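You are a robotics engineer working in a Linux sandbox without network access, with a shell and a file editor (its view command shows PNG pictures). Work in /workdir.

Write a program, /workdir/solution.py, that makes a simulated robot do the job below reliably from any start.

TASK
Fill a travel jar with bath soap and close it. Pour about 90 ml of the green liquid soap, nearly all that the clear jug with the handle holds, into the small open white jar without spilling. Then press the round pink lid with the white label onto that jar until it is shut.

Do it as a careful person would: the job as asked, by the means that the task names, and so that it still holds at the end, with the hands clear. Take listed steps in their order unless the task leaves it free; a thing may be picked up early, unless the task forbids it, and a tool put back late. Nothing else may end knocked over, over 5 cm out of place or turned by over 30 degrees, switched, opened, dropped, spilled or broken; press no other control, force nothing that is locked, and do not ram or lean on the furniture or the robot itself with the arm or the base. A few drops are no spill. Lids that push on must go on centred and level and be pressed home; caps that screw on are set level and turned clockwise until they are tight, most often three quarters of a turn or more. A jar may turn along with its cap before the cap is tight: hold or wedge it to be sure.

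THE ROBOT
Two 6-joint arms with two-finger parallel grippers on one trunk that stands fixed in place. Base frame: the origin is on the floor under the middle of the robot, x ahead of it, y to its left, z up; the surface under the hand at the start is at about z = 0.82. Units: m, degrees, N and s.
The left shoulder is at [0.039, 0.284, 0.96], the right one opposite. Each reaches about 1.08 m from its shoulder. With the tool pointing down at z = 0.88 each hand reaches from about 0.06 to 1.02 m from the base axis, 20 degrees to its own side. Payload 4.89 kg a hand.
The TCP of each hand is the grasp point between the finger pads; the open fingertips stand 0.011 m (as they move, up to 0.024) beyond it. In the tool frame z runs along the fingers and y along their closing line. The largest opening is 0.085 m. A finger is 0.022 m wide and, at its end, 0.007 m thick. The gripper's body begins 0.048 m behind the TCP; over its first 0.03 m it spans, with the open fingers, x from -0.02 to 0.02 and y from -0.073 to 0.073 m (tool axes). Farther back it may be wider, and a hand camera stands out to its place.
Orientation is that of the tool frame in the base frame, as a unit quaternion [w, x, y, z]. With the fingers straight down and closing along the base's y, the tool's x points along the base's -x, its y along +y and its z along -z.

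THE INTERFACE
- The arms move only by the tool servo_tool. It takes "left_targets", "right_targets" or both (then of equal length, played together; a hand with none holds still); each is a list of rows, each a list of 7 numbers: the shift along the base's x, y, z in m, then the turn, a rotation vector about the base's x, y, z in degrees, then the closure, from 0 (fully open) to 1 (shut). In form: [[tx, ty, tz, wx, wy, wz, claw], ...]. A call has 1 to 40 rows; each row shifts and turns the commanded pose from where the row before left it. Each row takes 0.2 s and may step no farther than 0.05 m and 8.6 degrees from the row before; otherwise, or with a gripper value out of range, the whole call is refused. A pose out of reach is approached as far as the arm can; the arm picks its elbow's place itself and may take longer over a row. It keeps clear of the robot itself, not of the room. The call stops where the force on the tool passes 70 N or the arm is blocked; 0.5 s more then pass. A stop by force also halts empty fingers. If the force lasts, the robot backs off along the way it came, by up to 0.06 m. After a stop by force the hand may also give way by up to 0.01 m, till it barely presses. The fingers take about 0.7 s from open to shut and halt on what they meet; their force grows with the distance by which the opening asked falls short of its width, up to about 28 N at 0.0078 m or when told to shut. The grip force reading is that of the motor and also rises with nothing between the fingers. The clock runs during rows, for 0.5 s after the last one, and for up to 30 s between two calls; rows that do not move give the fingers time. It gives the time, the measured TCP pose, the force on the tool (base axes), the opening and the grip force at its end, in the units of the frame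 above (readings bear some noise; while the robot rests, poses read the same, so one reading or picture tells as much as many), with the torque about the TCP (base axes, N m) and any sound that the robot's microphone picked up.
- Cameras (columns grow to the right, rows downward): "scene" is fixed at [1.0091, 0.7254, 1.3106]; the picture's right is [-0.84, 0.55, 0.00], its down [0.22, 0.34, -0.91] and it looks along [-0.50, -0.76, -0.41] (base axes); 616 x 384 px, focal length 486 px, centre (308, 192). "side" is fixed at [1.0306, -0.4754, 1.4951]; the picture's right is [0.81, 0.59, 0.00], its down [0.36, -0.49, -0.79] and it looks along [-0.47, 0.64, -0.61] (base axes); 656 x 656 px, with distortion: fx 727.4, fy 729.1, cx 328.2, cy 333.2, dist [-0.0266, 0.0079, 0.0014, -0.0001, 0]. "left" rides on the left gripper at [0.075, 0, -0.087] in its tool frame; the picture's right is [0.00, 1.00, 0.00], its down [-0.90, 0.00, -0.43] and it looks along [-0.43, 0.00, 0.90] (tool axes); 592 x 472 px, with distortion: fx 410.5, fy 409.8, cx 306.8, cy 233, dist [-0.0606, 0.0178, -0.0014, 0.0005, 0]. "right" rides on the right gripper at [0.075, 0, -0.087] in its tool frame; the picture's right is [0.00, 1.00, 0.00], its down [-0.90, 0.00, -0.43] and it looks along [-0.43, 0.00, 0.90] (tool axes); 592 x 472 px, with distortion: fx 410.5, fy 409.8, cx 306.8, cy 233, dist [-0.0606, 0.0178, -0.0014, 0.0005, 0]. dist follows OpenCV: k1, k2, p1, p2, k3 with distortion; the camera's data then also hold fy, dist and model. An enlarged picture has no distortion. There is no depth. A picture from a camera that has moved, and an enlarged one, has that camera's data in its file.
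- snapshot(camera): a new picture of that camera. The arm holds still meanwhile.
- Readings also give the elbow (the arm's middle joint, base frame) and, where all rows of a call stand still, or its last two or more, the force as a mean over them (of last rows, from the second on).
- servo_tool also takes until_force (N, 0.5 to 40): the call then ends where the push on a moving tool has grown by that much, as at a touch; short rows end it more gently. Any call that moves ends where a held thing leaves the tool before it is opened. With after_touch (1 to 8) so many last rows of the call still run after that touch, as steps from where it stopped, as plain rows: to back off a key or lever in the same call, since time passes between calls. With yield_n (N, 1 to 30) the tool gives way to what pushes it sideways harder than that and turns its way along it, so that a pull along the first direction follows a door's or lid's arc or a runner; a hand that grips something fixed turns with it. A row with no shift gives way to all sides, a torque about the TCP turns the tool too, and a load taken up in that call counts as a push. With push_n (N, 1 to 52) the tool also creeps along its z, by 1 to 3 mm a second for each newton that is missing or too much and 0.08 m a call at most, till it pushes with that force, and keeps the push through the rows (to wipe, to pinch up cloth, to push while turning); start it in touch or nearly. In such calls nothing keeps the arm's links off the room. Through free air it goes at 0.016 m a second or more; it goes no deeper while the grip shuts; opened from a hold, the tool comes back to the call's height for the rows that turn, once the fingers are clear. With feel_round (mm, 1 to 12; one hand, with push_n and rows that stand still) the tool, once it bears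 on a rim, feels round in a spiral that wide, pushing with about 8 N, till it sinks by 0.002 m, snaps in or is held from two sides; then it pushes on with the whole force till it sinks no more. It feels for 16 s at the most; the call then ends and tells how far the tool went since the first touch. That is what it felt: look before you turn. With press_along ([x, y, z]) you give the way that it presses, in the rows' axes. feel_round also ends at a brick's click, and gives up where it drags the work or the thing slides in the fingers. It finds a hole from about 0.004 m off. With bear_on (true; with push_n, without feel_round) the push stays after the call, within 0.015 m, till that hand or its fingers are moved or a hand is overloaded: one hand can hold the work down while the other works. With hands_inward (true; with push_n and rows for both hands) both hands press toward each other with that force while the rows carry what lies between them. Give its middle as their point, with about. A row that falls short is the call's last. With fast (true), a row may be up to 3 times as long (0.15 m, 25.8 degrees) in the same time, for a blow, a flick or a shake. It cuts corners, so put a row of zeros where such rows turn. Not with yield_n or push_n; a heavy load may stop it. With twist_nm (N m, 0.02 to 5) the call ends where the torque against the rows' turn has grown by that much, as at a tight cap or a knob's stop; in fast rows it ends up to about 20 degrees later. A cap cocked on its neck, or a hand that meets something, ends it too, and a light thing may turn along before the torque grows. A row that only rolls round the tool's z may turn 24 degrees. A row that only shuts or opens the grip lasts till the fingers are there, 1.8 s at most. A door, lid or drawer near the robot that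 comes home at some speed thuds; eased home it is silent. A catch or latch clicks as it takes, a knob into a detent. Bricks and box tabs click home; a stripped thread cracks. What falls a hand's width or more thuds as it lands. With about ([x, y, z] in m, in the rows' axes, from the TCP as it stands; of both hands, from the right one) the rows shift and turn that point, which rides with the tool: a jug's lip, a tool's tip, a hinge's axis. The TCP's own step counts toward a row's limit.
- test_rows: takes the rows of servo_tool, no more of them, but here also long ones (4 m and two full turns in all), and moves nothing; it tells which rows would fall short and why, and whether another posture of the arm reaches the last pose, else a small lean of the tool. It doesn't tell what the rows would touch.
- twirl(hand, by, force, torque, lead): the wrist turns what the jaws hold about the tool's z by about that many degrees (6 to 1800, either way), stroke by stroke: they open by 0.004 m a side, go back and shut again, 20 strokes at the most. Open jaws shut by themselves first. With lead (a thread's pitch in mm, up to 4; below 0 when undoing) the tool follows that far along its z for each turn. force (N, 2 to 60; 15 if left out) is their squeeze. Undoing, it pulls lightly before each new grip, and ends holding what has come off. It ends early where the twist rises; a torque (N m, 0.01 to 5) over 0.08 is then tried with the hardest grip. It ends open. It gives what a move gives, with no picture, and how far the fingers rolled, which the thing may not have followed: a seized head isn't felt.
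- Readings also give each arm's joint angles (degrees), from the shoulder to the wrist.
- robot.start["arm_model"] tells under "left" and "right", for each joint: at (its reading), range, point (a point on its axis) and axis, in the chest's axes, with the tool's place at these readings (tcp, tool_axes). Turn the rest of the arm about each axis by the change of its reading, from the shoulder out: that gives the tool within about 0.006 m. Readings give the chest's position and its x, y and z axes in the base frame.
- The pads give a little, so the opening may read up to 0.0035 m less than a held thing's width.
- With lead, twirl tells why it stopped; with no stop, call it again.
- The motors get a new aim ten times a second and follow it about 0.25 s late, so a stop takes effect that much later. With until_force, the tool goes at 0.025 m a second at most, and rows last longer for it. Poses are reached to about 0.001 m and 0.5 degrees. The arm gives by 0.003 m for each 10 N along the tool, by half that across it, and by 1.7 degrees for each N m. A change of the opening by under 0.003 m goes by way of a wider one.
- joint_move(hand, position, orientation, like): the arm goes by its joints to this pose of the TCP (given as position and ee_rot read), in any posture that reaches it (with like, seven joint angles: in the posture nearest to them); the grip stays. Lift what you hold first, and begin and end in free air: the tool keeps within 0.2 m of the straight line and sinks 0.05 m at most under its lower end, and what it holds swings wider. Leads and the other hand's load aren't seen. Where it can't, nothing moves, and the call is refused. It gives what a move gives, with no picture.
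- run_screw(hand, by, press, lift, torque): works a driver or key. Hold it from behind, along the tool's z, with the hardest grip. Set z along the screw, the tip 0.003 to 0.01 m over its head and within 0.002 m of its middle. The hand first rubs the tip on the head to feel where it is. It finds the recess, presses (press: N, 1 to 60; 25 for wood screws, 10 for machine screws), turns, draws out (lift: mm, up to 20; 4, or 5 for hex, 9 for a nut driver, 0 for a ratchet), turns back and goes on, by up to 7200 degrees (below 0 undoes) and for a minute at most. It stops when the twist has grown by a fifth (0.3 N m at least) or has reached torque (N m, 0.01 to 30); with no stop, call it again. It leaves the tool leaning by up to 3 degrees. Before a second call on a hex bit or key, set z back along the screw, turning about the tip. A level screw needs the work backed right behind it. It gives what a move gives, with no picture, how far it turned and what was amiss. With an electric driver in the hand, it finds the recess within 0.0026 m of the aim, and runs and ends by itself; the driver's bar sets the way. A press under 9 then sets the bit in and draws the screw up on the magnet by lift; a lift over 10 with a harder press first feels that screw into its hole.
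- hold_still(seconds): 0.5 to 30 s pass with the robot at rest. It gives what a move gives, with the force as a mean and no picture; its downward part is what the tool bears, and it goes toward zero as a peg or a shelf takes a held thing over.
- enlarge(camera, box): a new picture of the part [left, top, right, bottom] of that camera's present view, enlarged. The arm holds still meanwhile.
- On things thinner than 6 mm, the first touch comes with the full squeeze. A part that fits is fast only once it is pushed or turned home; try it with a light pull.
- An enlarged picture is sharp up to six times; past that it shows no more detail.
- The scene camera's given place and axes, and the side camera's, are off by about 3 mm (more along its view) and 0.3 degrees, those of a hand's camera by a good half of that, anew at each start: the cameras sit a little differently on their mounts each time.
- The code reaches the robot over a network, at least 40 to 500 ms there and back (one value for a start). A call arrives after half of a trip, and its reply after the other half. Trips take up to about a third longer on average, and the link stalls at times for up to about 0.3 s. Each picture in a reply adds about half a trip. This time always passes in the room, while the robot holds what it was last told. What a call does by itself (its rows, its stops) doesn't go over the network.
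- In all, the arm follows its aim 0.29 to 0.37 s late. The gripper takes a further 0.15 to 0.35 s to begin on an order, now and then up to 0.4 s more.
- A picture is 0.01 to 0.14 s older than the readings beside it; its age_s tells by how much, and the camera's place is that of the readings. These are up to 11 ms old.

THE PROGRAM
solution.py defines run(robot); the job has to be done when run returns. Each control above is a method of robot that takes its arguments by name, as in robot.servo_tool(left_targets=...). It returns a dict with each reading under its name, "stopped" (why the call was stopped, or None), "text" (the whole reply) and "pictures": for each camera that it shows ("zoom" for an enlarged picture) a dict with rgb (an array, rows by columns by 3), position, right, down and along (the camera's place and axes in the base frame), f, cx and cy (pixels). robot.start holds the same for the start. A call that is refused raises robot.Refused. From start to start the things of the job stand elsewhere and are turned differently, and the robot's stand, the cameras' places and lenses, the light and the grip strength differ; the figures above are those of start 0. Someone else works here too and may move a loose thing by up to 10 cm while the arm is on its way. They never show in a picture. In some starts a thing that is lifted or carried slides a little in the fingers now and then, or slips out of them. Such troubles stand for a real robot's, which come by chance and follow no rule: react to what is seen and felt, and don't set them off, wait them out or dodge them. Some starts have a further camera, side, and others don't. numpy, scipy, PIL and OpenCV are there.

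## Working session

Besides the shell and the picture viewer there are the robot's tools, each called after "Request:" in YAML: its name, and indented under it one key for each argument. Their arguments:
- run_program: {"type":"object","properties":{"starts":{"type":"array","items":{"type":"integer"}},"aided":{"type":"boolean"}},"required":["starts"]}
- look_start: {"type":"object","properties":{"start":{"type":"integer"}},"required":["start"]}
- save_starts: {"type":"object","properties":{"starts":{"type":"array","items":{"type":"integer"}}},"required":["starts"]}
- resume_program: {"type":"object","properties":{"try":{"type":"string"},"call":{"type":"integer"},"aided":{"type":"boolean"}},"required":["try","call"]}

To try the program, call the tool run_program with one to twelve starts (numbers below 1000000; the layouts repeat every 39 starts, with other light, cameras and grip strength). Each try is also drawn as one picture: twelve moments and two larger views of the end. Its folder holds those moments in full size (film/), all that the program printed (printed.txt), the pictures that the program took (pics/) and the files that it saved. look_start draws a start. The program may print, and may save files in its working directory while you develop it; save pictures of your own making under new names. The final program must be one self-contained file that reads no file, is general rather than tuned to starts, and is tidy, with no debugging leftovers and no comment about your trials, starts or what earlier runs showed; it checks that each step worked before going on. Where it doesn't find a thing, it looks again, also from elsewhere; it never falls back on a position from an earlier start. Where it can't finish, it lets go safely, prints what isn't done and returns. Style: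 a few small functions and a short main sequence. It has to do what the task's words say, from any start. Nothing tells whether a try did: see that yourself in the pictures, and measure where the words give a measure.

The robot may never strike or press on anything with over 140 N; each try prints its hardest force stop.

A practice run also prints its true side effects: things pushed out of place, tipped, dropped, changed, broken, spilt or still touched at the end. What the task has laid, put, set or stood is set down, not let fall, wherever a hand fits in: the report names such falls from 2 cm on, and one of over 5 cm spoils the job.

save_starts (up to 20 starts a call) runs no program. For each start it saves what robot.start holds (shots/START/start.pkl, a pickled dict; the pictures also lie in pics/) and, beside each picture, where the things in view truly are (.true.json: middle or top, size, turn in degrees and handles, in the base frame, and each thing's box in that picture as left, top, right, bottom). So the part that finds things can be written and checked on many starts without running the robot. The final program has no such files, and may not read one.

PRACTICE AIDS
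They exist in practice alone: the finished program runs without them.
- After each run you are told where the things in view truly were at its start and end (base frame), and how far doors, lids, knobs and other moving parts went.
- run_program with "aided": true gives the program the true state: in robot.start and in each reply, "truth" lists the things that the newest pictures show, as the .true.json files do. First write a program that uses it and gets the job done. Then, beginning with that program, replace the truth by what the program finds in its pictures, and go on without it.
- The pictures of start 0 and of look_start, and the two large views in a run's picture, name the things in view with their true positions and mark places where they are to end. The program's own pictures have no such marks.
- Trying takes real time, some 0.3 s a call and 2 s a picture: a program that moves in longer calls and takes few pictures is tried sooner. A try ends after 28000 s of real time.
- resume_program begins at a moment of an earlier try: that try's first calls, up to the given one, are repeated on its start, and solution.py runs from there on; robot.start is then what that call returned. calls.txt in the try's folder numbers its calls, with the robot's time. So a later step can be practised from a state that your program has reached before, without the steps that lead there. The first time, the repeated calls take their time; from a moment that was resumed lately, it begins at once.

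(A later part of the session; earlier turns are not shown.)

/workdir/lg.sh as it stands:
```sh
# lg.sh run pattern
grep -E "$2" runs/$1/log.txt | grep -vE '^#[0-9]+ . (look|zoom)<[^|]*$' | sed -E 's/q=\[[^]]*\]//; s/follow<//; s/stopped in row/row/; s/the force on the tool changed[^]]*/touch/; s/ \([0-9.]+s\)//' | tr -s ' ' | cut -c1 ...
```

Request:
run_program:
  starts: [0,15,8,23,5,16,24,26,4,6]
  aided: true

```text
start 0: the program ran to its end; ended at 218 s after 116 calls; force stops 0; side effects: none; picture: runs/012_start0/film.png
truly, at the start (base frame, m): water jug middle [0.726, 0.288, 0.883], turned -114.0 degrees; face cream jar middle [0.748, -0.034, 0.845], turned -166.0 degrees; lid middle [0.75, -0.18, 0.825], turned 0.0 degrees; jewelry cleaner start key middle [0.99, -0.208, 0.87], slid to -0.0 (shut 0.0, open 0.002); gold ring middle [0.94, -0.13, 0.823], turned 0.0 degrees
truly, at the end (base frame, m): water jug middle [0.744, 0.289, 0.883], turned -101.0 degrees; face cream jar middle [0.748, -0.033, 0.845], turned -166.0 degrees; hand towel middle [0.38, -0.666, 1.06], its own corners [[0.569, -0.655, 0.871], [0.193, -0.661, 0.874], [0.195, -0.685, 0.902], [0.554, -0.682, 0.905]], 5% lying open
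truly, parts that move: jewelry cleaner start key slides from 0 (shut) to 2 (open) mm: -0 at the start, -0 to -0 on the way, -0 at the end; hair dryer switch slides from 0 (shut) to 12 (open) mm: -0 at the start, -0 to -0 on the way, -0 at the end; makeup drawer slides from 0 (shut) to 370 (open) mm: 0 at the start, 0 to 0 on the way, 0 at the end; curling iron clamp turns from 0 (shut) to 18 (open) degrees: -0 at the start, -0 to -0 on the way, -0 at the end; jewelry cleaner lid turns from 0 (shut) to 105 (open) degrees: -0 at the start, -0 to -0 on the way, -0 at the end; hair drawer slides from 0 (shut) to 370 (open) mm: 0 at the start, 0 to 0 on the way, 0 at the end; curling iron switch slides from 0 (shut) to 12 (open) mm: 0 at the start, 0 to 0 on the way, 0 at the end
Trying again, as the jug has slid far in the fingers.
The jar holds about 94 ml.
The jar is filled and shut.

start 15: the program ran to its end; ended at 197 s after 92 calls; force stops 0; side effects: none; picture: runs/012_start15/film.png
truly, at the start (base frame, m): water jug middle [0.634, 0.077, 0.883], turned -102.0 degrees; face cream jar middle [0.798, 0.079, 0.845], turned -106.0 degrees; lid middle [0.7, -0.18, 0.825], turned 0.0 degrees
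truly, at the end (base frame, m): water jug middle [0.632, 0.077, 0.883], turned -103.0 degrees; face cream jar middle [0.797, 0.079, 0.845], turned -106.0 degrees; hand towel middle [0.33, -0.666, 1.06], its own corners [[0.519, -0.655, 0.871], [0.143, -0.661, 0.874], [0.145, -0.685, 0.902], [0.504, -0.682, 0.905]], 5% lying open
truly, parts that move: hair dryer switch slides from 0 (shut) to 12 (open) mm: -0 at the start, -0 to -0 on the way, -0 at the end; curling iron clamp turns from 0 (shut) to 18 (open) degrees: -0 at the start, -0 to -0 on the way, -0 at the end; jewelry cleaner start key slides from 0 (shut) to 2 (open) mm: -0 at the start, -0 to -0 on the way, -0 at the end; jewelry cleaner lid turns from 0 (shut) to 105 (open) degrees: -0 at the start, -0 to -0 on the way, -0 at the end; curling iron switch slides from 0 (shut) to 12 (open) mm: 0 at the start, 0 to 0 on the way, 0 at the end; hair drawer slides from 0 (shut) to 370 (open) mm: 0 at the start, 0 to 0 on the way, 0 at the end
The jar holds about 91 ml.
The jar is filled and shut.

start 8: the program ran to its end; ended at 443 s after 255 calls; force stops 0; side effects: none; picture: runs/012_start8/film.png
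truly, at the start (base frame, m): water jug middle [0.714, 0.28, 0.883], turned 77.0 degrees; face cream jar middle [0.873, -0.228, 0.845], turned 73.0 degrees; hand towel middle [0.38, -0.616, 1.06], its own corners [[0.569, -0.605, 0.871], [0.193, -0.611, 0.874], [0.195, -0.635, 0.902], [0.554, -0.632, 0.905]], 5% lying open; sink stopper middle [0.92, 0.265, 0.835], turned 0.0 degrees; lid middle [0.75, -0.13, 0.825], turned 0.0 degrees; sponge middle [0.95, 0.11, 0.836]
truly, at the end (base frame, m): water jug middle [0.711, 0.279, 0.883], turned 77.0 degrees; face cream jar middle [0.871, -0.227, 0.845], turned 73.0 degrees; hand towel middle [0.38, -0.616, 1.06], its own corners [[0.569, -0.605, 0.871], [0.193, -0.611, 0.874], [0.195, -0.635, 0.902], [0.554, -0.632, 0.905]], 5% lying open
truly, parts that move: hair dryer switch slides from 0 (shut) to 12 (open) mm: -0 at the start, -0 to -0 on the way, -0 at the end; jewelry cleaner start key slides from 0 (shut) to 2 (open) mm: -0 at the start, -0 to -0 on the way, -0 at the end; jewelry cleaner lid turns from 0 (shut) to 105 (open) degrees: -0 at the start, -0 to -0 on the way, -0 at the end; hair drawer slides from 0 (shut) to 370 (open) mm: 0 at the start, 0 to 0 on the way, 0 at the end; nail lamp tray slides from 0 (shut) to 105 (open) mm: 0 at the start, 0 to 0 on the way, 0 at the end; curling iron clamp turns from 0 (shut) to 18 (open) degrees: -0 at the start, -0 to -0 on the way, -0 at the end; curling iron switch slides from 0 (shut) to 12 (open) mm: 0 at the start, 0 to 0 on the way, 0 at the end; makeup drawer slides from 0 (shut) to 370 (open) mm: 0 at the start, 0 to 0 on the way, 0 at the end
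Trying again, as the jug has slid far in the fingers.
Trying again, as the jar is no longer under the jug.
Trying again, as too little soap has come into the jar.
The jar holds about 85 ml.
The jar is filled and shut.

start 23: the program ran to its end; ended at 187 s after 103 calls; force stops 0; side effects: none; picture: runs/012_start23/film.png
truly, at the start (base frame, m): water jug middle [0.72, 0.24, 0.883], turned 0.0 degrees; face cream jar middle [0.6, 0.168, 0.845], turned 154.0 degrees; lid middle [0.65, -0.13, 0.825], turned 0.0 degrees
truly, at the end (base frame, m): water jug middle [0.721, 0.244, 0.883], turned 0.0 degrees; face cream jar middle [0.601, 0.169, 0.845], turned 154.0 degrees; hand towel middle [0.28, -0.616, 1.06], its own corners [[0.469, -0.605, 0.871], [0.093, -0.611, 0.874], [0.095, -0.635, 0.902], [0.454, -0.632, 0.905]], 5% lying open; lid middle [0.601, 0.169, 0.868], turned -120.0 degrees
truly, parts that move: jewelry cleaner start key slides from 0 (shut) to 2 (open) mm: -0 at the start, -0 to -0 on the way, -0 at the end; hair dryer switch slides from 0 (shut) to 12 (open) mm: -0 at the start, -0 to -0 on the way, -0 at the end; curling iron clamp turns from 0 (shut) to 18 (open) degrees: -0 at the start, -0 to -0 on the way, -0 at the end; curling iron switch slides from 0 (shut) to 12 (open) mm: 0 at the start, 0 to 0 on the way, 0 at the end; makeup drawer slides from 0 (shut) to 370 (open) mm: 0 at the start, 0 to 0 on the way, 0 at the end; jewelry cleaner lid turns from 0 (shut) to 105 (open) degrees: -0 at the start, -0 to -0 on the way, -0 at the end; hair drawer slides from 0 (shut) to 370 (open) mm: 0 at the start, 0 to 0 on the way, 0 at the end
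The jar holds about 91 ml.
The jar is filled and shut.

start 5: the program ran to its end; ended at 208 s after 118 calls; force stops 0; side effects: jug tipped; spilled 74 ml or g; something was spilt; picture: runs/012_start5/film.png
truly, at the start (base frame, m): water jug middle [0.623, 0.114, 0.883], turned -165.0 degrees; face cream jar middle [0.788, 0.013, 0.845], turned 2.0 degrees; lid middle [0.7, -0.18, 0.825], turned 0.0 degrees
truly, at the end (base frame, m): water jug middle [0.735, 0.088, 0.858], turned -4.0 degrees; face cream jar middle [0.789, 0.012, 0.845], turned 2.0 degrees; hand towel middle [0.33, -0.666, 1.06], its own corners [[0.519, -0.655, 0.871], [0.143, -0.661, 0.874], [0.145, -0.685, 0.902], [0.504, -0.682, 0.905]], 5% lying open
truly, parts that move: hair dryer switch slides from 0 (shut) to 12 (open) mm: -0 at the start, -0 to -0 on the way, -0 at the end; curling iron clamp turns from 0 (shut) to 18 (open) degrees: -0 at the start, -0 to -0 on the way, -0 at the end; jewelry cleaner start key slides from 0 (shut) to 2 (open) mm: -0 at the start, -0 to -0 on the way, -0 at the end; makeup drawer slides from 0 (shut) to 370 (open) mm: 0 at the start, 0 to 0 on the way, 0 at the end
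Trying again, as the left hand was held up: stopped in row 8 (left hand): the held thing left the tool; the commanded pose is now the measured one.
Trying again, as the jug is nowhere to be seen.
Trying again, as the jug is nowhere to be seen.
Trying again, as the jug is nowhere to be seen.
Trying again, as the jug is nowhere to be seen.
The jar is neither filled nor shut: the jug is nowhere to be seen.

start 16: the program ran to its end; ended at 217 s after 107 calls; force stops 0; side effects: none; picture: runs/012_start16/film.png
truly, at the start (base frame, m): water jug middle [0.683, 0.118, 0.883], turned 21.0 degrees; face cream jar middle [0.802, 0.043, 0.845], turned -178.0 degrees; lid middle [0.75, -0.18, 0.825], turned 0.0 degrees
truly, at the end (base frame, m): water jug middle [0.683, 0.119, 0.883], turned 20.0 degrees; face cream jar middle [0.802, 0.043, 0.845], turned -178.0 degrees; hand towel middle [0.38, -0.666, 1.06], its own corners [[0.569, -0.655, 0.871], [0.193, -0.661, 0.874], [0.195, -0.685, 0.902], [0.554, -0.682, 0.905]], 5% lying open
truly, parts that move: hair dryer switch slides from 0 (shut) to 12 (open) mm: -0 at the start, -0 to -0 on the way, -0 at the end; curling iron clamp turns from 0 (shut) to 18 (open) degrees: -0 at the start, -0 to -0 on the way, -0 at the end; makeup drawer slides from 0 (shut) to 370 (open) mm: 0 at the start, 0 to 0 on the way, 0 at the end; jewelry cleaner start key slides from 0 (shut) to 2 (open) mm: -0 at the start, -0 to -0 on the way, -0 at the end; jewelry cleaner lid turns from 0 (shut) to 105 (open) degrees: -0 at the start, -0 to -0 on the way, -0 at the end; curling iron switch slides from 0 (shut) to 12 (open) mm: 0 at the start, 0 to 0 on the way, 0 at the end; hair drawer slides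 from 0 (shut) to 370 (open) mm: 0 at the start, 0 to 0 on the way, 0 at the end
The jar holds about 92 ml.
The jar is filled and shut.

start 24: the program ran to its end; ended at 155 s after 90 calls; force stops 0; side effects: none; picture: runs/012_start24/film.png
truly, at the start (base frame, m): water jug middle [0.648, 0.324, 0.883], turned 44.0 degrees; face cream jar middle [0.795, -0.077, 0.845], turned 176.0 degrees; lid middle [0.7, -0.18, 0.825], turned 0.0 degrees
truly, at the end (base frame, m): water jug middle [0.648, 0.323, 0.883], turned 43.0 degrees; face cream jar middle [0.796, -0.078, 0.845], turned 176.0 degrees; hand towel middle [0.33, -0.666, 1.06], its own corners [[0.519, -0.655, 0.871], [0.143, -0.661, 0.874], [0.145, -0.685, 0.902], [0.504, -0.682, 0.905]], 5% lying open
truly, parts that move: hair dryer switch slides from 0 (shut) to 12 (open) mm: -0 at the start, -0 to -0 on the way, -0 at the end; makeup drawer slides from 0 (shut) to 370 (open) mm: 0 at the start, 0 to 0 on the way, 0 at the end; jewelry cleaner start key slides from 0 (shut) to 2 (open) mm: -0 at the start, -0 to -0 on the way, -0 at the end; jewelry cleaner lid turns from 0 (shut) to 105 (open) degrees: -0 at the start, -0 to -0 on the way, -0 at the end; curling iron clamp turns from 0 (shut) to 18 (open) degrees: -0 at the start, -0 to -0 on the way, -0 at the end; curling iron switch slides from 0 (shut) to 12 (open) mm: 0 at the start, 0 to 0 on the way, 0 at the end; hair drawer slides from 0 (shut) to 370 (open) mm: 0 at the start, 0 to 0 on the way, 0 at the end
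The jar holds about 94 ml.
The jar is filled and shut.

start 26: the program ran to its end; ended at 202 s after 100 calls; force stops 0; side effects: none; picture: runs/012_start26/film.png
truly, at the start (base frame, m): water jug middle [0.589, 0.157, 0.883], turned -70.0 degrees; face cream jar middle [0.733, 0.106, 0.845], turned -112.0 degrees; lid middle [0.65, -0.13, 0.825], turned 0.0 degrees; silver bangle middle [0.85, -0.32, 0.824], turned 0.0 degrees; jewelry cleaner start key middle [0.89, -0.158, 0.87], slid to -0.0 (shut 0.0, open 0.002); jewelry cleaner lid middle [0.979, -0.171, 0.926], turned to -0.0 degrees (shut 0.0, open 105.0); gold ring middle [0.84, -0.08, 0.823], turned 0.0 degrees; jewelry cleaner middle [0.961, -0.17, 0.87], turned -90.0 degrees; hair drawer middle [0.716, -0.25, 0.669], slid to 0.0 (shut 0.0, open 0.37)
truly, at the end (base frame, m): water jug middle [0.595, 0.156, 0.883], turned -70.0 degrees; face cream jar middle [0.733, 0.107, 0.845], turned -111.0 degrees; hand towel middle [0.28, -0.616, 1.06], its own corners [[0.469, -0.605, 0.871], [0.093, -0.611, 0.874], [0.095, -0.635, 0.902], [0.454, -0.632, 0.905]], 5% lying open
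truly, parts that move: jewelry cleaner start key slides from 0 (shut) to 2 (open) mm: -0 at the start, -0 to -0 on the way, -0 at the end; jewelry cleaner lid turns from 0 (shut) to 105 (open) degrees: -0 at the start, -0 to -0 on the way, -0 at the end; hair drawer slides from 0 (shut) to 370 (open) mm: 0 at the start, 0 to 0 on the way, 0 at the end; hair dryer switch slides from 0 (shut) to 12 (open) mm: -0 at the start, -0 to -0 on the way, -0 at the end; curling iron clamp turns from 0 (shut) to 18 (open) degrees: -0 at the start, -0 to -0 on the way, -0 at the end; makeup drawer slides from 0 (shut) to 370 (open) mm: 0 at the start, 0 to 0 on the way, 0 at the end; curling iron switch slides from 0 (shut) to 12 (open) mm: 0 at the start, 0 to 0 on the way, 0 at the end
The jar holds about 90 ml.
The jar is filled and shut.

start 4: the program ran to its end; ended at 177 s after 90 calls; force stops 0; side effects: none; picture: runs/012_start4/film.png
truly, at the start (base frame, m): water jug middle [0.662, 0.27, 0.883], turned 89.0 degrees; face cream jar middle [0.774, -0.025, 0.845], turned 138.0 degrees; lid middle [0.7, -0.18, 0.825], turned 0.0 degrees
truly, at the end (base frame, m): water jug middle [0.654, 0.274, 0.883], turned 89.0 degrees; face cream jar middle [0.773, -0.026, 0.845], turned 138.0 degrees; hand towel middle [0.33, -0.666, 1.06], its own corners [[0.519, -0.655, 0.871], [0.143, -0.661, 0.874], [0.145, -0.685, 0.902], [0.504, -0.682, 0.905]], 5% lying open
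truly, parts that move: hair dryer switch slides from 0 (shut) to 12 (open) mm: -0 at the start, -0 to -0 on the way, -0 at the end; makeup drawer slides from 0 (shut) to 370 (open) mm: 0 at the start, 0 to 0 on the way, 0 at the end; jewelry cleaner start key slides from 0 (shut) to 2 (open) mm: -0 at the start, -0 to -0 on the way, -0 at the end; curling iron clamp turns from 0 (shut) to 18 (open) degrees: -0 at the start, -0 to -0 on the way, -0 at the end; jewelry cleaner lid turns from 0 (shut) to 105 (open) degrees: -0 at the start, -0 to -0 on the way, -0 at the end; curling iron switch slides from 0 (shut) to 12 (open) mm: 0 at the start, 0 to 0 on the way, 0 at the end; hair drawer slides from 0 (shut) to 370 (open) mm: 0 at the start, 0 to 0 on the way, 0 at the end
The jar holds about 95 ml.
The jar is filled and shut.

start 6: the program ran to its end; ended at 152 s after 94 calls; force stops 0; side effects: none; picture: runs/012_start6/film.png
truly, at the start (base frame, m): water jug middle [0.658, 0.247, 0.883], turned 125.0 degrees; face cream jar middle [0.642, 0.062, 0.845], turned 155.0 degrees; lid middle [0.7, -0.18, 0.825], turned 0.0 degrees; jewelry cleaner start key middle [0.94, -0.208, 0.87], slid to -0.0 (shut 0.0, open 0.002); silver bangle middle [0.9, -0.37, 0.824], turned 0.0 degrees; gold ring middle [0.89, -0.13, 0.823], turned 0.0 degrees
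truly, at the end (base frame, m): water jug middle [0.658, 0.245, 0.883], turned 126.0 degrees; face cream jar middle [0.641, 0.062, 0.845], turned 155.0 degrees; hand towel middle [0.33, -0.666, 1.06], its own corners [[0.519, -0.655, 0.871], [0.143, -0.661, 0.874], [0.145, -0.685, 0.902], [0.504, -0.682, 0.905]], 5% lying open
truly, parts that move: jewelry cleaner start key slides from 0 (shut) to 2 (open) mm: -0 at the start, -0 to -0 on the way, -0 at the end; hair dryer switch slides from 0 (shut) to 12 (open) mm: -0 at the start, -0 to -0 on the way, -0 at the end; makeup drawer slides from 0 (shut) to 370 (open) mm: 0 at the start, 0 to 0 on the way, 0 at the end; curling iron clamp turns from 0 (shut) to 18 (open) degrees: -0 at the start, -0 to -0 on the way, -0 at the end; jewelry cleaner lid turns from 0 (shut) to 105 (open) degrees: -0 at the start, -0 to -0 on the way, -0 at the end; hair drawer slides from 0 (shut) to 370 (open) mm: 0 at the start, 0 to 0 on the way, 0 at the end; curling iron switch slides from 0 (shut) to 12 (open) mm: 0 at the start, 0 to 0 on the way, 0 at the end
The jar holds about 88 ml.
The jar is filled and shut.
```

```bash
cd /workdir && for s in 5 0 8; do echo ---$s; sh lg.sh 012_start$s 'grip<take_jug|move<carry|jug_slipped True|set_down<fill|soap_in' 200 | sed -E 's/F=\[[^]]*\]//' | awk '/soap_in/{printf "%s %s;",$2,$3;next}1' | head -$((s==8?34:9)); done; grep -c 'jug_slipped True' runs/012*/log.txt | tr '\n' ' '
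```

```text
---5
#20 l grip<take_jug<fill_jar t=32.7 p=[0.637, 0.0558, 0.9129] w=0.0097  | jug ([0.623, 0.113, 0.883], -166.0, 0)
#21 l move<carry t=34.0 p=[0.6381, 0.0564, 0.9723] w=0.0097  | jug ([0.624, 0.114, 0.942], -166.0, 0)
#23 l move<carry t=38.1 p=[0.6183, 0.1004, 1.0682] w=0.0001  ['row 8 (left hand): the held thing left the tool; the commanded pose is now the measured o'] | jug ([0.661, 0.081, 0.88
---0
#19 l grip<take_jug<fill_jar t=35.2 p=[0.781, 0.2631, 0.9121] w=0.0101  
#20 l move<carry t=36.7 p=[0.7807, 0.2618, 0.9714] w=0.0101  | jug ([0.74, 0.279, 0.906], -113.0, 37)
 jug_slipped True held [-11.7 1.7 -8.4] -49.9 true [-13.1 -0.1 -10.9] -52.2 tilt 37
#22 l move<carry t=40.1 p=[0.7505, 0.2742, 1.0134] w=0.0101  | jug ([0.702, 0.295, 0.954], -114.0, 30)
 jug_slipped True held [-12.7 1.9 -11.3] -55.2 true [-13. 0.5 -13.3] -56.8 tilt 30
#24 l move<carry t=43.6 p=[0.7426, 0.2771, 0.9827] w=0.0101  | jug ([0.694, 0.298, 0.923], -114.0, 30)
#26 l set_down<fill_jar t=47.8 p=[0.7418, 0.2764, 0.9636] w=0.0101  ['row 9 (left hand): touch] | jug ([0.693, 0.298, 0.904], -114.0, 30)
#27 l grip<set_down<fill_jar t=49.8 p=[0.7418, 0.2763, 0.9637] w=0.0508  | jug ([0.716, 0.296, 0.894], -102.0, 12)
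#47 l grip<take_jug<fill_jar t=92.1 p=[0.7956, 0.2851, 0.9125] w=0.01  | jug ([0.736, 0.296, 0.883], -100.0, 0)
---8
#41 l grip<take_jug<fill_jar t=66.7 p=[0.6574, 0.2928, 0.9117] w=0.0096  
#42 l move<carry t=68.2 p=[0.658, 0.2921, 0.9717] w=0.01  | jug ([0.696, 0.284, 0.901], 77.0, 14)
 jug_slipped True held [ 16.4 -0.9 -22.9] -47.4 true [ 22.9 -0.7 -19.5] -43.5 tilt 14
#44 l move<carry t=71.9 p=[0.6638, 0.2893, 0.9717] w=0.01  | jug ([0.716, 0.278, 0.911], 77.0, 1)
#46 l set_down<fill_jar t=76.9 p=[0.6644, 0.2894, 0.9444] w=0.01  ['row 12 (left hand): touch] | jug ([0.717, 0.278, 0.884], 77.0, 1)
#47 l grip<set_down<fill_jar t=78.6 p=[0.665, 0.2902, 0.9443] w=0.0506  | jug ([0.718, 0.278, 0.883], 77.0, 0)
#69 l grip<take_jug<fill_jar t=113.9 p=[0.662, 0.2904, 0.91] w=0.0098  
#70 l move<carry t=115.4 p=[0.6614, 0.2898, 0.9727] w=0.0098  | jug ([0.717, 0.277, 0.945], 77.0, 1)
#72 l move<carry t=123.3 p=[0.7375, 0.241, 1.0663] w=0.0098  | jug ([0.737, 0.262, 1.007], -180.0, 45)
#74 l move<carry t=128.6 p=[0.6902, -0.0526, 1.0465] w=0.0098  | jug ([0.69, -0.043, 0.984], -180.0, 55)
0.0 rim=0.90;0.0 rim=0.48;0.0 rim=0.09;0.0 rim=0.16;0.0 rim=0.05;0.0 rim=0.25;31.9 rim=0.06;54.4 rim=0.05;#99 l move<carry t=159.7 p=[0.7384, 0.2413, 1.0683] w=0.01  | jug ([0.738, 0.263, 1.003], -180.0, 45)
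#101 l move<carry t=167.8 p=[0.6603, 0.2898, 0.9715] w=0.0095  | jug ([0.719, 0.276, 0.938], 77.0, 3)
#103 l move<carry t=170.8 p=[0.6617, 0.2901, 0.9327] w=0.0095  | jug ([0.72, 0.277, 0.899], 77.0, 3)
#105 l set_down<fill_jar t=174.6 p=[0.6621, 0.29, 0.9177] w=0.0095  ['row 7 (left hand): touch] | jug ([0.721, 0.277, 0.885], 77.0, 2)
#106 l grip<set_down<fill_jar t=176.5 p=[0.6622, 0.29, 0.9178] w=0.0512  | jug ([0.719, 0.277, 0.883], 77.0, 0)
#128 l grip<take_jug<fill_jar t=209.7 p=[0.6627, 0.2916, 0.9116] w=0.0095  | jug ([0.719, 0.278, 0.883], 76.0, 0)
#129 l move<carry t=211.2 p=[0.6634, 0.2883, 0.9716] w=0.0095  | jug ([0.72, 0.275, 0.943], 77.0, 0)
#131 l move<carry t=219.5 p=[0.7378, 0.2404, 1.0678] w=0.0095  | jug ([0.738, 0.261, 1.006], 179.0, 45)
#133 l move<carry t=225.1 p=[0.6893, -0.0532, 1.0454] w=0.0095  | jug ([0.689, -0.049, 0.978], 180.0, 59)
84.2 rim=0.64;83.6 rim=0.56; jug_slipped True held [-1.6 2.8 -3.1] -33.7 true [-0.4 0.2 -2.6] -34.0 tilt 67
84.2 rim=0.54;83.3 rim=0.48;84.2 rim=0.57;83.6 rim=0.52;#154 l move<carry t=251.8 p=[0.7356, 0.2381, 1.0688] w=0.0095  | jug ([0.736, 0.259, 1.004], 180.0, 45)
#156 l move<carry t=260.0 p=[0.6597, 0.2933, 0.9734] w=0.0095  | jug ([0.717, 0.28, 0.939], 77.0, 3)
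#158 l move<carry t=263.8 p=[0.66, 0.2931, 0.9353] w=0.0095  | jug ([0.717, 0.279, 0.901], 77.0, 3)
#160 l set_down<fill_jar t=268.5 p=[0.6606, 0.2927, 0.9187] w=0.0095  ['row 8 (left hand): touch] | jug ([0.718, 0.279, 0.885], 77.0, 2)
#161 l grip<set_down<fill_jar t=270.2 p=[0.6614, 0.2919, 0.9193] w=0.0514  | jug ([0.716, 0.279, 0.883], 77.0, 0)
#183 l grip<take_jug<fill_jar t=305.5 p=[0.661, 0.2945, 0.9125] w=0.0096  | jug ([0.716, 0.28, 0.883], 76.0, 0)
#184 l move<carry t=306.9 p=[0.6592, 0.2919, 0.973] w=0.0096  | jug ([0.715, 0.278, 0.943], 76.0, 0)
#186 l move<carry t=314.9 p=[0.7354, 0.2413, 1.0665] w=0.0096  | jug ([0.736, 0.258, 1.004], 180.0, 47)
#188 l move<carry t=320.8 p=[0.6918, -0.0518, 1.0447] w=0.0096  | jug ([0.692, -0.047, 0.98], 180.0, 58)
85.0 rim=0.91;#195 l move<carry t=332.4 p=[0.7346, 0.2408, 1.0682] w=0.0096  | jug ([0.736, 0.257, 1.006], 180.0, 47)
#197 l move<carry t=341.0 p=[0.6609, 0.2937, 0.9721] w=0.0096  | jug ([0.71, 0.282, 0.932], 77.0, 10)
 jug_slipped True held [-13.5 -0.6 -9.4] -47.9 true [ 1.9 0.7 -0.2] -40.1 tilt 10
#199 l move<carry t=344.2 p=[0.6545, 0.2926, 0.9817] w=0.0096  | jug ([0.711, 0.279, 0.952], 77.0, 2)
#201 l move<carry t=347.1 p=[0.655, 0.291, 0.9408] w=0.0096  | jug ([0.712, 0.278, 0.912], 77.0, 2)
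runs/012_start0/log.txt:3 runs/012_start15/log.txt:0 runs/012_start16/log.txt:0 runs/012_start23/log.txt:4 runs/012_start24/log.txt:0 runs/012_start26/log.txt:3 runs/012_start4/log.txt:2 runs/012_start5/log.txt:0 runs/012_start6/log.txt:0 runs/012_start8/log.txt:3 
```

```bash
cd /workdir && wc -l src/*.py && cat src/a_motion.py src/c_plan.py
```

```text
  173 src/a_motion.py
  182 src/b_sight.py
   87 src/c_plan.py
  313 src/d_job.py
   68 src/log.py
  823 total
"""Pour 90 ml of soap from the jug into the jar, put the jug back and press the lid onto the jar.

A pose is (x, y, z, yaw, lean). In a hand's own frame z points from the fingers up to the wrist and
x to the camera's side; yaw is the bearing of that side, and lean tips the wrist towards it.
"""
import itertools
from collections import namedtuple

import cv2
import numpy as np
from scipy import ndimage, optimize
from scipy.spatial.transform import Rotation

COUNTER = 0.82
UP = np.array([0.0, 0.0, 1.0])
AROUND = np.radians(np.arange(0, 360, 4))

# The robot.
CAMERA, CAMERA_LEAN = np.array([0.075, 0.0, 0.087]), 25.5
SHOULDER = np.array([0.06, 0.42, 0.96])
REACH, WRIST_ASIDE, WRIST_AHEAD, TOOL, FINGERTIP = 0.807, 0.134, 0.1, 0.242, 0.024

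# The things. A thing's pose is that of the middle of its foot; the jug's x points to its handle.
JUG_HEIGHT, JUG_FOOT_R, JUG_TAPER, SOAP_HEIGHT = 0.125, 0.0436, 0.07, 0.021
LIP, TOE, BELLY, HANDLE = np.array([[-0.052, 0, JUG_HEIGHT], [-JUG_FOOT_R, 0, 0], [0, 0, 0.06], [0.077, 0, 0.092]])
HANDLE_LINE = np.array([[56, 0, 109], [62, 0, 109], [68, 0, 109], [73, 0, 108], [78, 0, 106], [82, 0, 101]]) / 1000
HANDLE_BENDS = np.array([[0.0775, 0, 0.0415, 0, 55], [0.074, 0, 0.108, 180, -87]])
JAR_R, JAR_HEIGHT, JAR_INNER_R, JAR_DEPTH = 0.0314, 0.049, 0.0305, 0.0448
LID_R, LABEL_R, LID_HEIGHT, SHUT_HEIGHT = 0.036, 0.0225, 0.0095, 0.053

# Heights of the hand: where it grips, where what it holds clears the jar, and where that clears the jug.
LID_GRIP, JAR_GRIP, LOW, HIGH = 0.016, 0.04, 0.085, 0.175

WANTED_ML, TOLERANCE_ML = 90, 5
CARRY_TILT, READY_TILT, FLOW_TILT, LAST_TILT = 45, 55, 71, 98


class Trouble(Exception):
    """A step did not work out."""


# ---------------------------------------------------------------- poses and moves

def turn(yaw, lean=0.0):
    return Rotation.from_euler("ZY", [yaw, lean], degrees=True).as_matrix()


def point_of(pose, local):
    """Where a point that rides with the pose is."""
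    return pose[:3] + np.asarray(local) @ turn(*pose[3:]).T


def pose_with(local, place, yaw, lean):
    """The pose that brings a point riding with it to the place."""
    return np.array([*(place - turn(yaw, lean) @ local), yaw, lean])


def holding(held, thing):
    """The hand's pose that gives a thing its pose, where held is the thing's pose in the hand."""
    return pose_with(held[:3], thing[:3], thing[3], thing[4] - held[4])


def raised(pose, height):
    return pose + [0, 0, height, 0, 0]


def backed_off(pose, distance):
    return np.array([*point_of(pose, distance * UP), *pose[3:]])


def apart(a, b):
    return np.linalg.norm(np.subtract(a[:2], b[:2]))


def view_pose(target, distance, bearing, slant):
    """The pose whose camera sees the target from that way, above the fingers in the picture."""
    return pose_with(CAMERA, target[:3] + distance * turn(bearing, slant) @ UP, bearing, slant - CAMERA_LEAN + 7.5)


def over(grip, height):
    """The pose above an upright grip from which the camera sees its place past what the fingers hold."""
    return np.array([*point_of(grip, [-0.032, 0, COUNTER + height - grip[2]]), *grip[3:]])


class Hand:
    def __init__(self, robot, name):
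        self.robot, self.name, self.side = robot, name, 1 if name == "left" else -1
        self.shoulder = SHOULDER * [1, self.side, 1]
        self.closure, self.held, self.view, self.taken_at = 0.0, None, None, {}
        self.read(robot.start)

    def read(self, reply):
        w, x, y, z = reply[self.name + "_ee_rot"]
        self.axes = axes = Rotation.from_quat([x, y, z, w]).as_matrix() * [1, -1, -1]
        angles = np.arctan2([-axes[0, 1], -axes[2, 0]], [axes[1, 1], axes[2, 2]])
        self.pose = np.array([*reply[self.name + "_position"], *np.degrees(angles)])
        self.opening = reply[self.name + "_gripper_width"]
        return reply

    def swing(self, pose):
        """The bearing of the upright plane in which the arm works at this pose."""
        x, y, _ = point_of(pose, TOOL * UP) - self.shoulder
        return np.degrees(np.arctan2(y, x) + self.side * np.arcsin(min(1, WRIST_ASIDE / np.hypot(x, y))))

    def unwound(self, pose):
        """The pose with its yaw within the scant turn that the wrist has."""
        start = self.swing(pose)
        return np.array([*pose[:3], start + np.clip((pose[3] - start) % 360, 6, 354), pose[4]])

    def forearm_end(self, pose):
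        ahead = np.cross(turn(self.swing(pose))[:, 1], turn(*pose[3:])[:, 2])
        return point_of(pose, TOOL * UP) - WRIST_AHEAD * ahead / np.linalg.norm(ahead)

    def reaches(self, *poses):
        return all(0.2 < np.linalg.norm(self.forearm_end(pose) - self.shoulder) < REACH for pose in poses)

    def path(self, start, goal, about):
        """Poses from start to goal along which the riding point 'about' goes straight."""
        ends = [np.array([*point_of(pose, about), *self.unwound(pose)[3:]]) for pose in (start, goal)]
        count = 2 + int(np.abs(ends[1] - ends[0])[3:].max() / 12)
        return [pose_with(about, step[:3], *step[3:]) for step in np.linspace(*ends, count)[1:]]

    def play(self, rows, **options):
        for first in range(0, len(rows), 40):
            reply = self.read(self.robot.servo_tool(**{self.name + "_targets": rows[first:first + 40]}, **options))
            if reply["stopped"]:
                break
        return reply

    def follow(self, poses, speed=0.2, spin=40.0, **options):
        """Go through the poses at that many m and degrees a second; gives the last reply."""
        rows, place, axes = [], self.pose[:3], self.axes
        for pose in poses:
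            shift = pose[:3] - place
            twist = Rotation.from_matrix(turn(*pose[3:]) @ axes.T).as_rotvec(degrees=True)
            count = 1 + int(5 * max(np.linalg.norm(shift) / speed, np.linalg.norm(twist) / spin))
            rows += [[*(shift / count).tolist(), *(twist / count).tolist(), self.closure]] * count
            place, axes = pose[:3], turn(*pose[3:])
        return self.play(rows, **options)

    def move(self, goal, about=np.zeros(3), **options):
        """Go to the goal through free air and make sure that the hand got there."""
        for _ in range(3):
            path = self.path(self.pose, goal, about)
            stopped = self.follow(path, **options)["stopped"]
            if stopped:
                raise Trouble(f"the {self.name} hand was held up: {stopped}")
            if np.abs(self.pose - path[-1])[:3].max() < 0.004 and np.abs(self.axes - turn(*path[-1][3:])).max() < 0.04:
                return
        raise Trouble(f"the {self.name} hand does not reach {goal.round(2)}")

    def grip(self, closure):
        self.closure = closure
        self.play([[0, 0, 0, 0, 0, 0, closure]] * 2)

    def park(self):
        home = np.array([0.42, 0.04 + 0.42 * self.side, COUNTER + 0.3, 180, 0])
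        if self.pose[2] < COUNTER + 0.2:
            self.follow([raised(self.pose, COUNTER + 0.21 - self.pose[2])])
        if apart(self.pose, home) > 0.01:
            self.move(home)

    def look(self):
        self.view = View(self.robot.snapshot(camera=self.name)["pictures"][self.name])
        return self.view

    def zoom(self, target, size):
        """From the place of the last look, a picture enlarged to that far around the target."""
        (u, v), half = self.view.pixels(target[:3]), size * self.view.scale(target[:3])
        rows, columns = self.view.light.shape
        box = np.clip([u - half, v - half, u + half, v + half], [0, 0, 32, 32], [columns - 32, rows - 32, columns, rows])
        return View(self.robot.enlarge(camera=self.name, box=box.astype(int).tolist())["pictures"]["zoom"])


# ---------------------------------------------------------------- planning

Plan = namedtuple("Plan", "hand watcher held heading lookout")


def lifted(jug, heading):
    """The jug's pose over its place, turned for pouring and clear of what stands on the counter."""
    return pose_with(BELLY, jug[:3] + 0.17 * UP, heading, -CARRY_TILT)


def pouring(jar, heading, tilt):
    """The jug's pose with its wall clear of the jar's rim and, once soap may flow, its lip over the jar's middle."""
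    tilts = READY_TILT, FLOW_TILT, 86
    lip = [np.interp(tilt, tilts, [-0.045, 0.004, 0.004]), 0, JAR_HEIGHT + np.interp(tilt, tilts, [0.09, 0.033, 0.02])]
    return pose_with(LIP, jar[:3] + turn(heading) @ lip, heading, -tilt)


def arm_balls(hand, pose):
    """Balls that stand for the hand, the wrist and the forearm: their middles and radii."""
    on_hand = point_of(pose, [0 * UP, CAMERA, 0.08 * UP, 0.16 * UP, TOOL * UP])
    on_arm = np.linspace(hand.forearm_end(pose), hand.shoulder + 0.25 * UP, 8)[:5]
    return np.vstack([on_hand, on_arm]), np.array([0.04, 0.03, 0.07, 0.05] + [0.07] * 6)


def arms_apart(hand, pose, other, other_pose):
    (a, a_radii), (b, b_radii) = arm_balls(hand, pose), arm_balls(other, other_pose)
    return (np.linalg.norm(a[:, None] - b, axis=2) - a_radii[:, None] - b_radii).min() > 0.04


def aim(hand, watcher, held, heading, jar):
    """A plan to pour from the far side of the jar, watched from the side by the other hand, or None."""
    poses = [holding(held, pouring(jar, heading, tilt)) for tilt in (READY_TILT, FLOW_TILT, LAST_TILT)]
    if hand.reaches(*poses):
        for aside, distance, slant in itertools.product((10, 25, 40), (0.42, 0.5, 0.58), (52, 60)):
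            lookout = view_pose(raised(jar, JAR_HEIGHT), distance, heading - hand.side * (90 - aside), slant)
            if watcher.reaches(lookout) and all(arms_apart(hand, pose, watcher, lookout) for pose in poses):
                return Plan(hand, watcher, held, heading, lookout)
    return None


def plan_pour(hands, jug, jar):
    """Choose the hand, the slant of its grip and the side to pour from, so that all of the way is in reach."""
    for askew, slant, (hand, watcher) in itertools.product((0, 15), (30, 45, 15, 0), (hands, hands[::-1])):
        held, heading = pose_with(HANDLE, np.zeros(3), 0, -slant), 180 + hand.side * (90 + askew)
        grasp, carried = holding(held, jug), holding(held, lifted(jug, heading))
        if hand.reaches(grasp, raised(backed_off(grasp, 0.07), 0.05), *hand.path(raised(grasp, 0.06), carried, point_of(held, BELLY))):
            plan = aim(hand, watcher, held, heading, jar)
            if plan:
                return plan
    return None


def room_beside(jug, points):
    """How far the nearest of the points keeps off the jug and its handle."""
    return min(min(apart(point, jug) - 0.052, apart(point, point_of(jug, HANDLE)) - 0.01) for point in points)


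def top_grip(hand, thing, pose, jug):
    """The pose in which the hand holds the lid or the jar from above, turned so as to reach it and keep off the jug."""
    def merit(grip):
        corners = [1.3 * CAMERA, [-0.068, 0, 0], *itertools.product((0, -0.04), (0.07, -0.07), [0])]
        room = room_beside(jug, point_of(grip, corners))
        return room > 0.008, hand.reaches(grip, over(grip, HIGH)), min(room, 0.025)

    height = COUNTER + (LID_GRIP if thing.height == LID_HEIGHT else JAR_GRIP)
    return max((np.array([*pose[:2], height, yaw, 0]) for yaw in (180, 150, 210, 120, 240, 90, 270, 60, 300)), key=merit)


def hand_for(hands, jug, *places):
    """The nearer of the hands that reach all these places from above, or None."""
    able = (hand for hand in hands if hand.reaches(*(over(top_grip(hand, LID, place, jug), HIGH) for place in places)))
    return min(able, key=lambda hand: apart(hand.shoulder, places[0]), default=None)


def plan_flip(hands, lid, jar, jug):
    """A hand, a flat grip on the upturned lid and the pose that then stands it on edge, leaning over; or None."""
    middle = [-0.006, 0, -0.012]
    for hand, askew in itertools.product(hands[::-1], (0, 15)):
        bearing = 180 - hand.side * (90 + askew)
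        grasp = pose_with(middle, [*lid[:2], COUNTER + 0.007], bearing - 180, -63)
        on_edge = pose_with(middle, [*lid[:2], COUNTER + LID_R], bearing, 42)
        lane = np.linspace(grasp, backed_off(grasp, 0.35))
        if (room_beside(jug, lane) > 0.1 and min(apart(point, jar) for point in lane) > 0.12
                and hand.reaches(grasp, raised(on_edge, 0.1)) and hand.forearm_end(grasp)[2] > COUNTER + 0.09):
            return hand, grasp, on_edge
    return None
```

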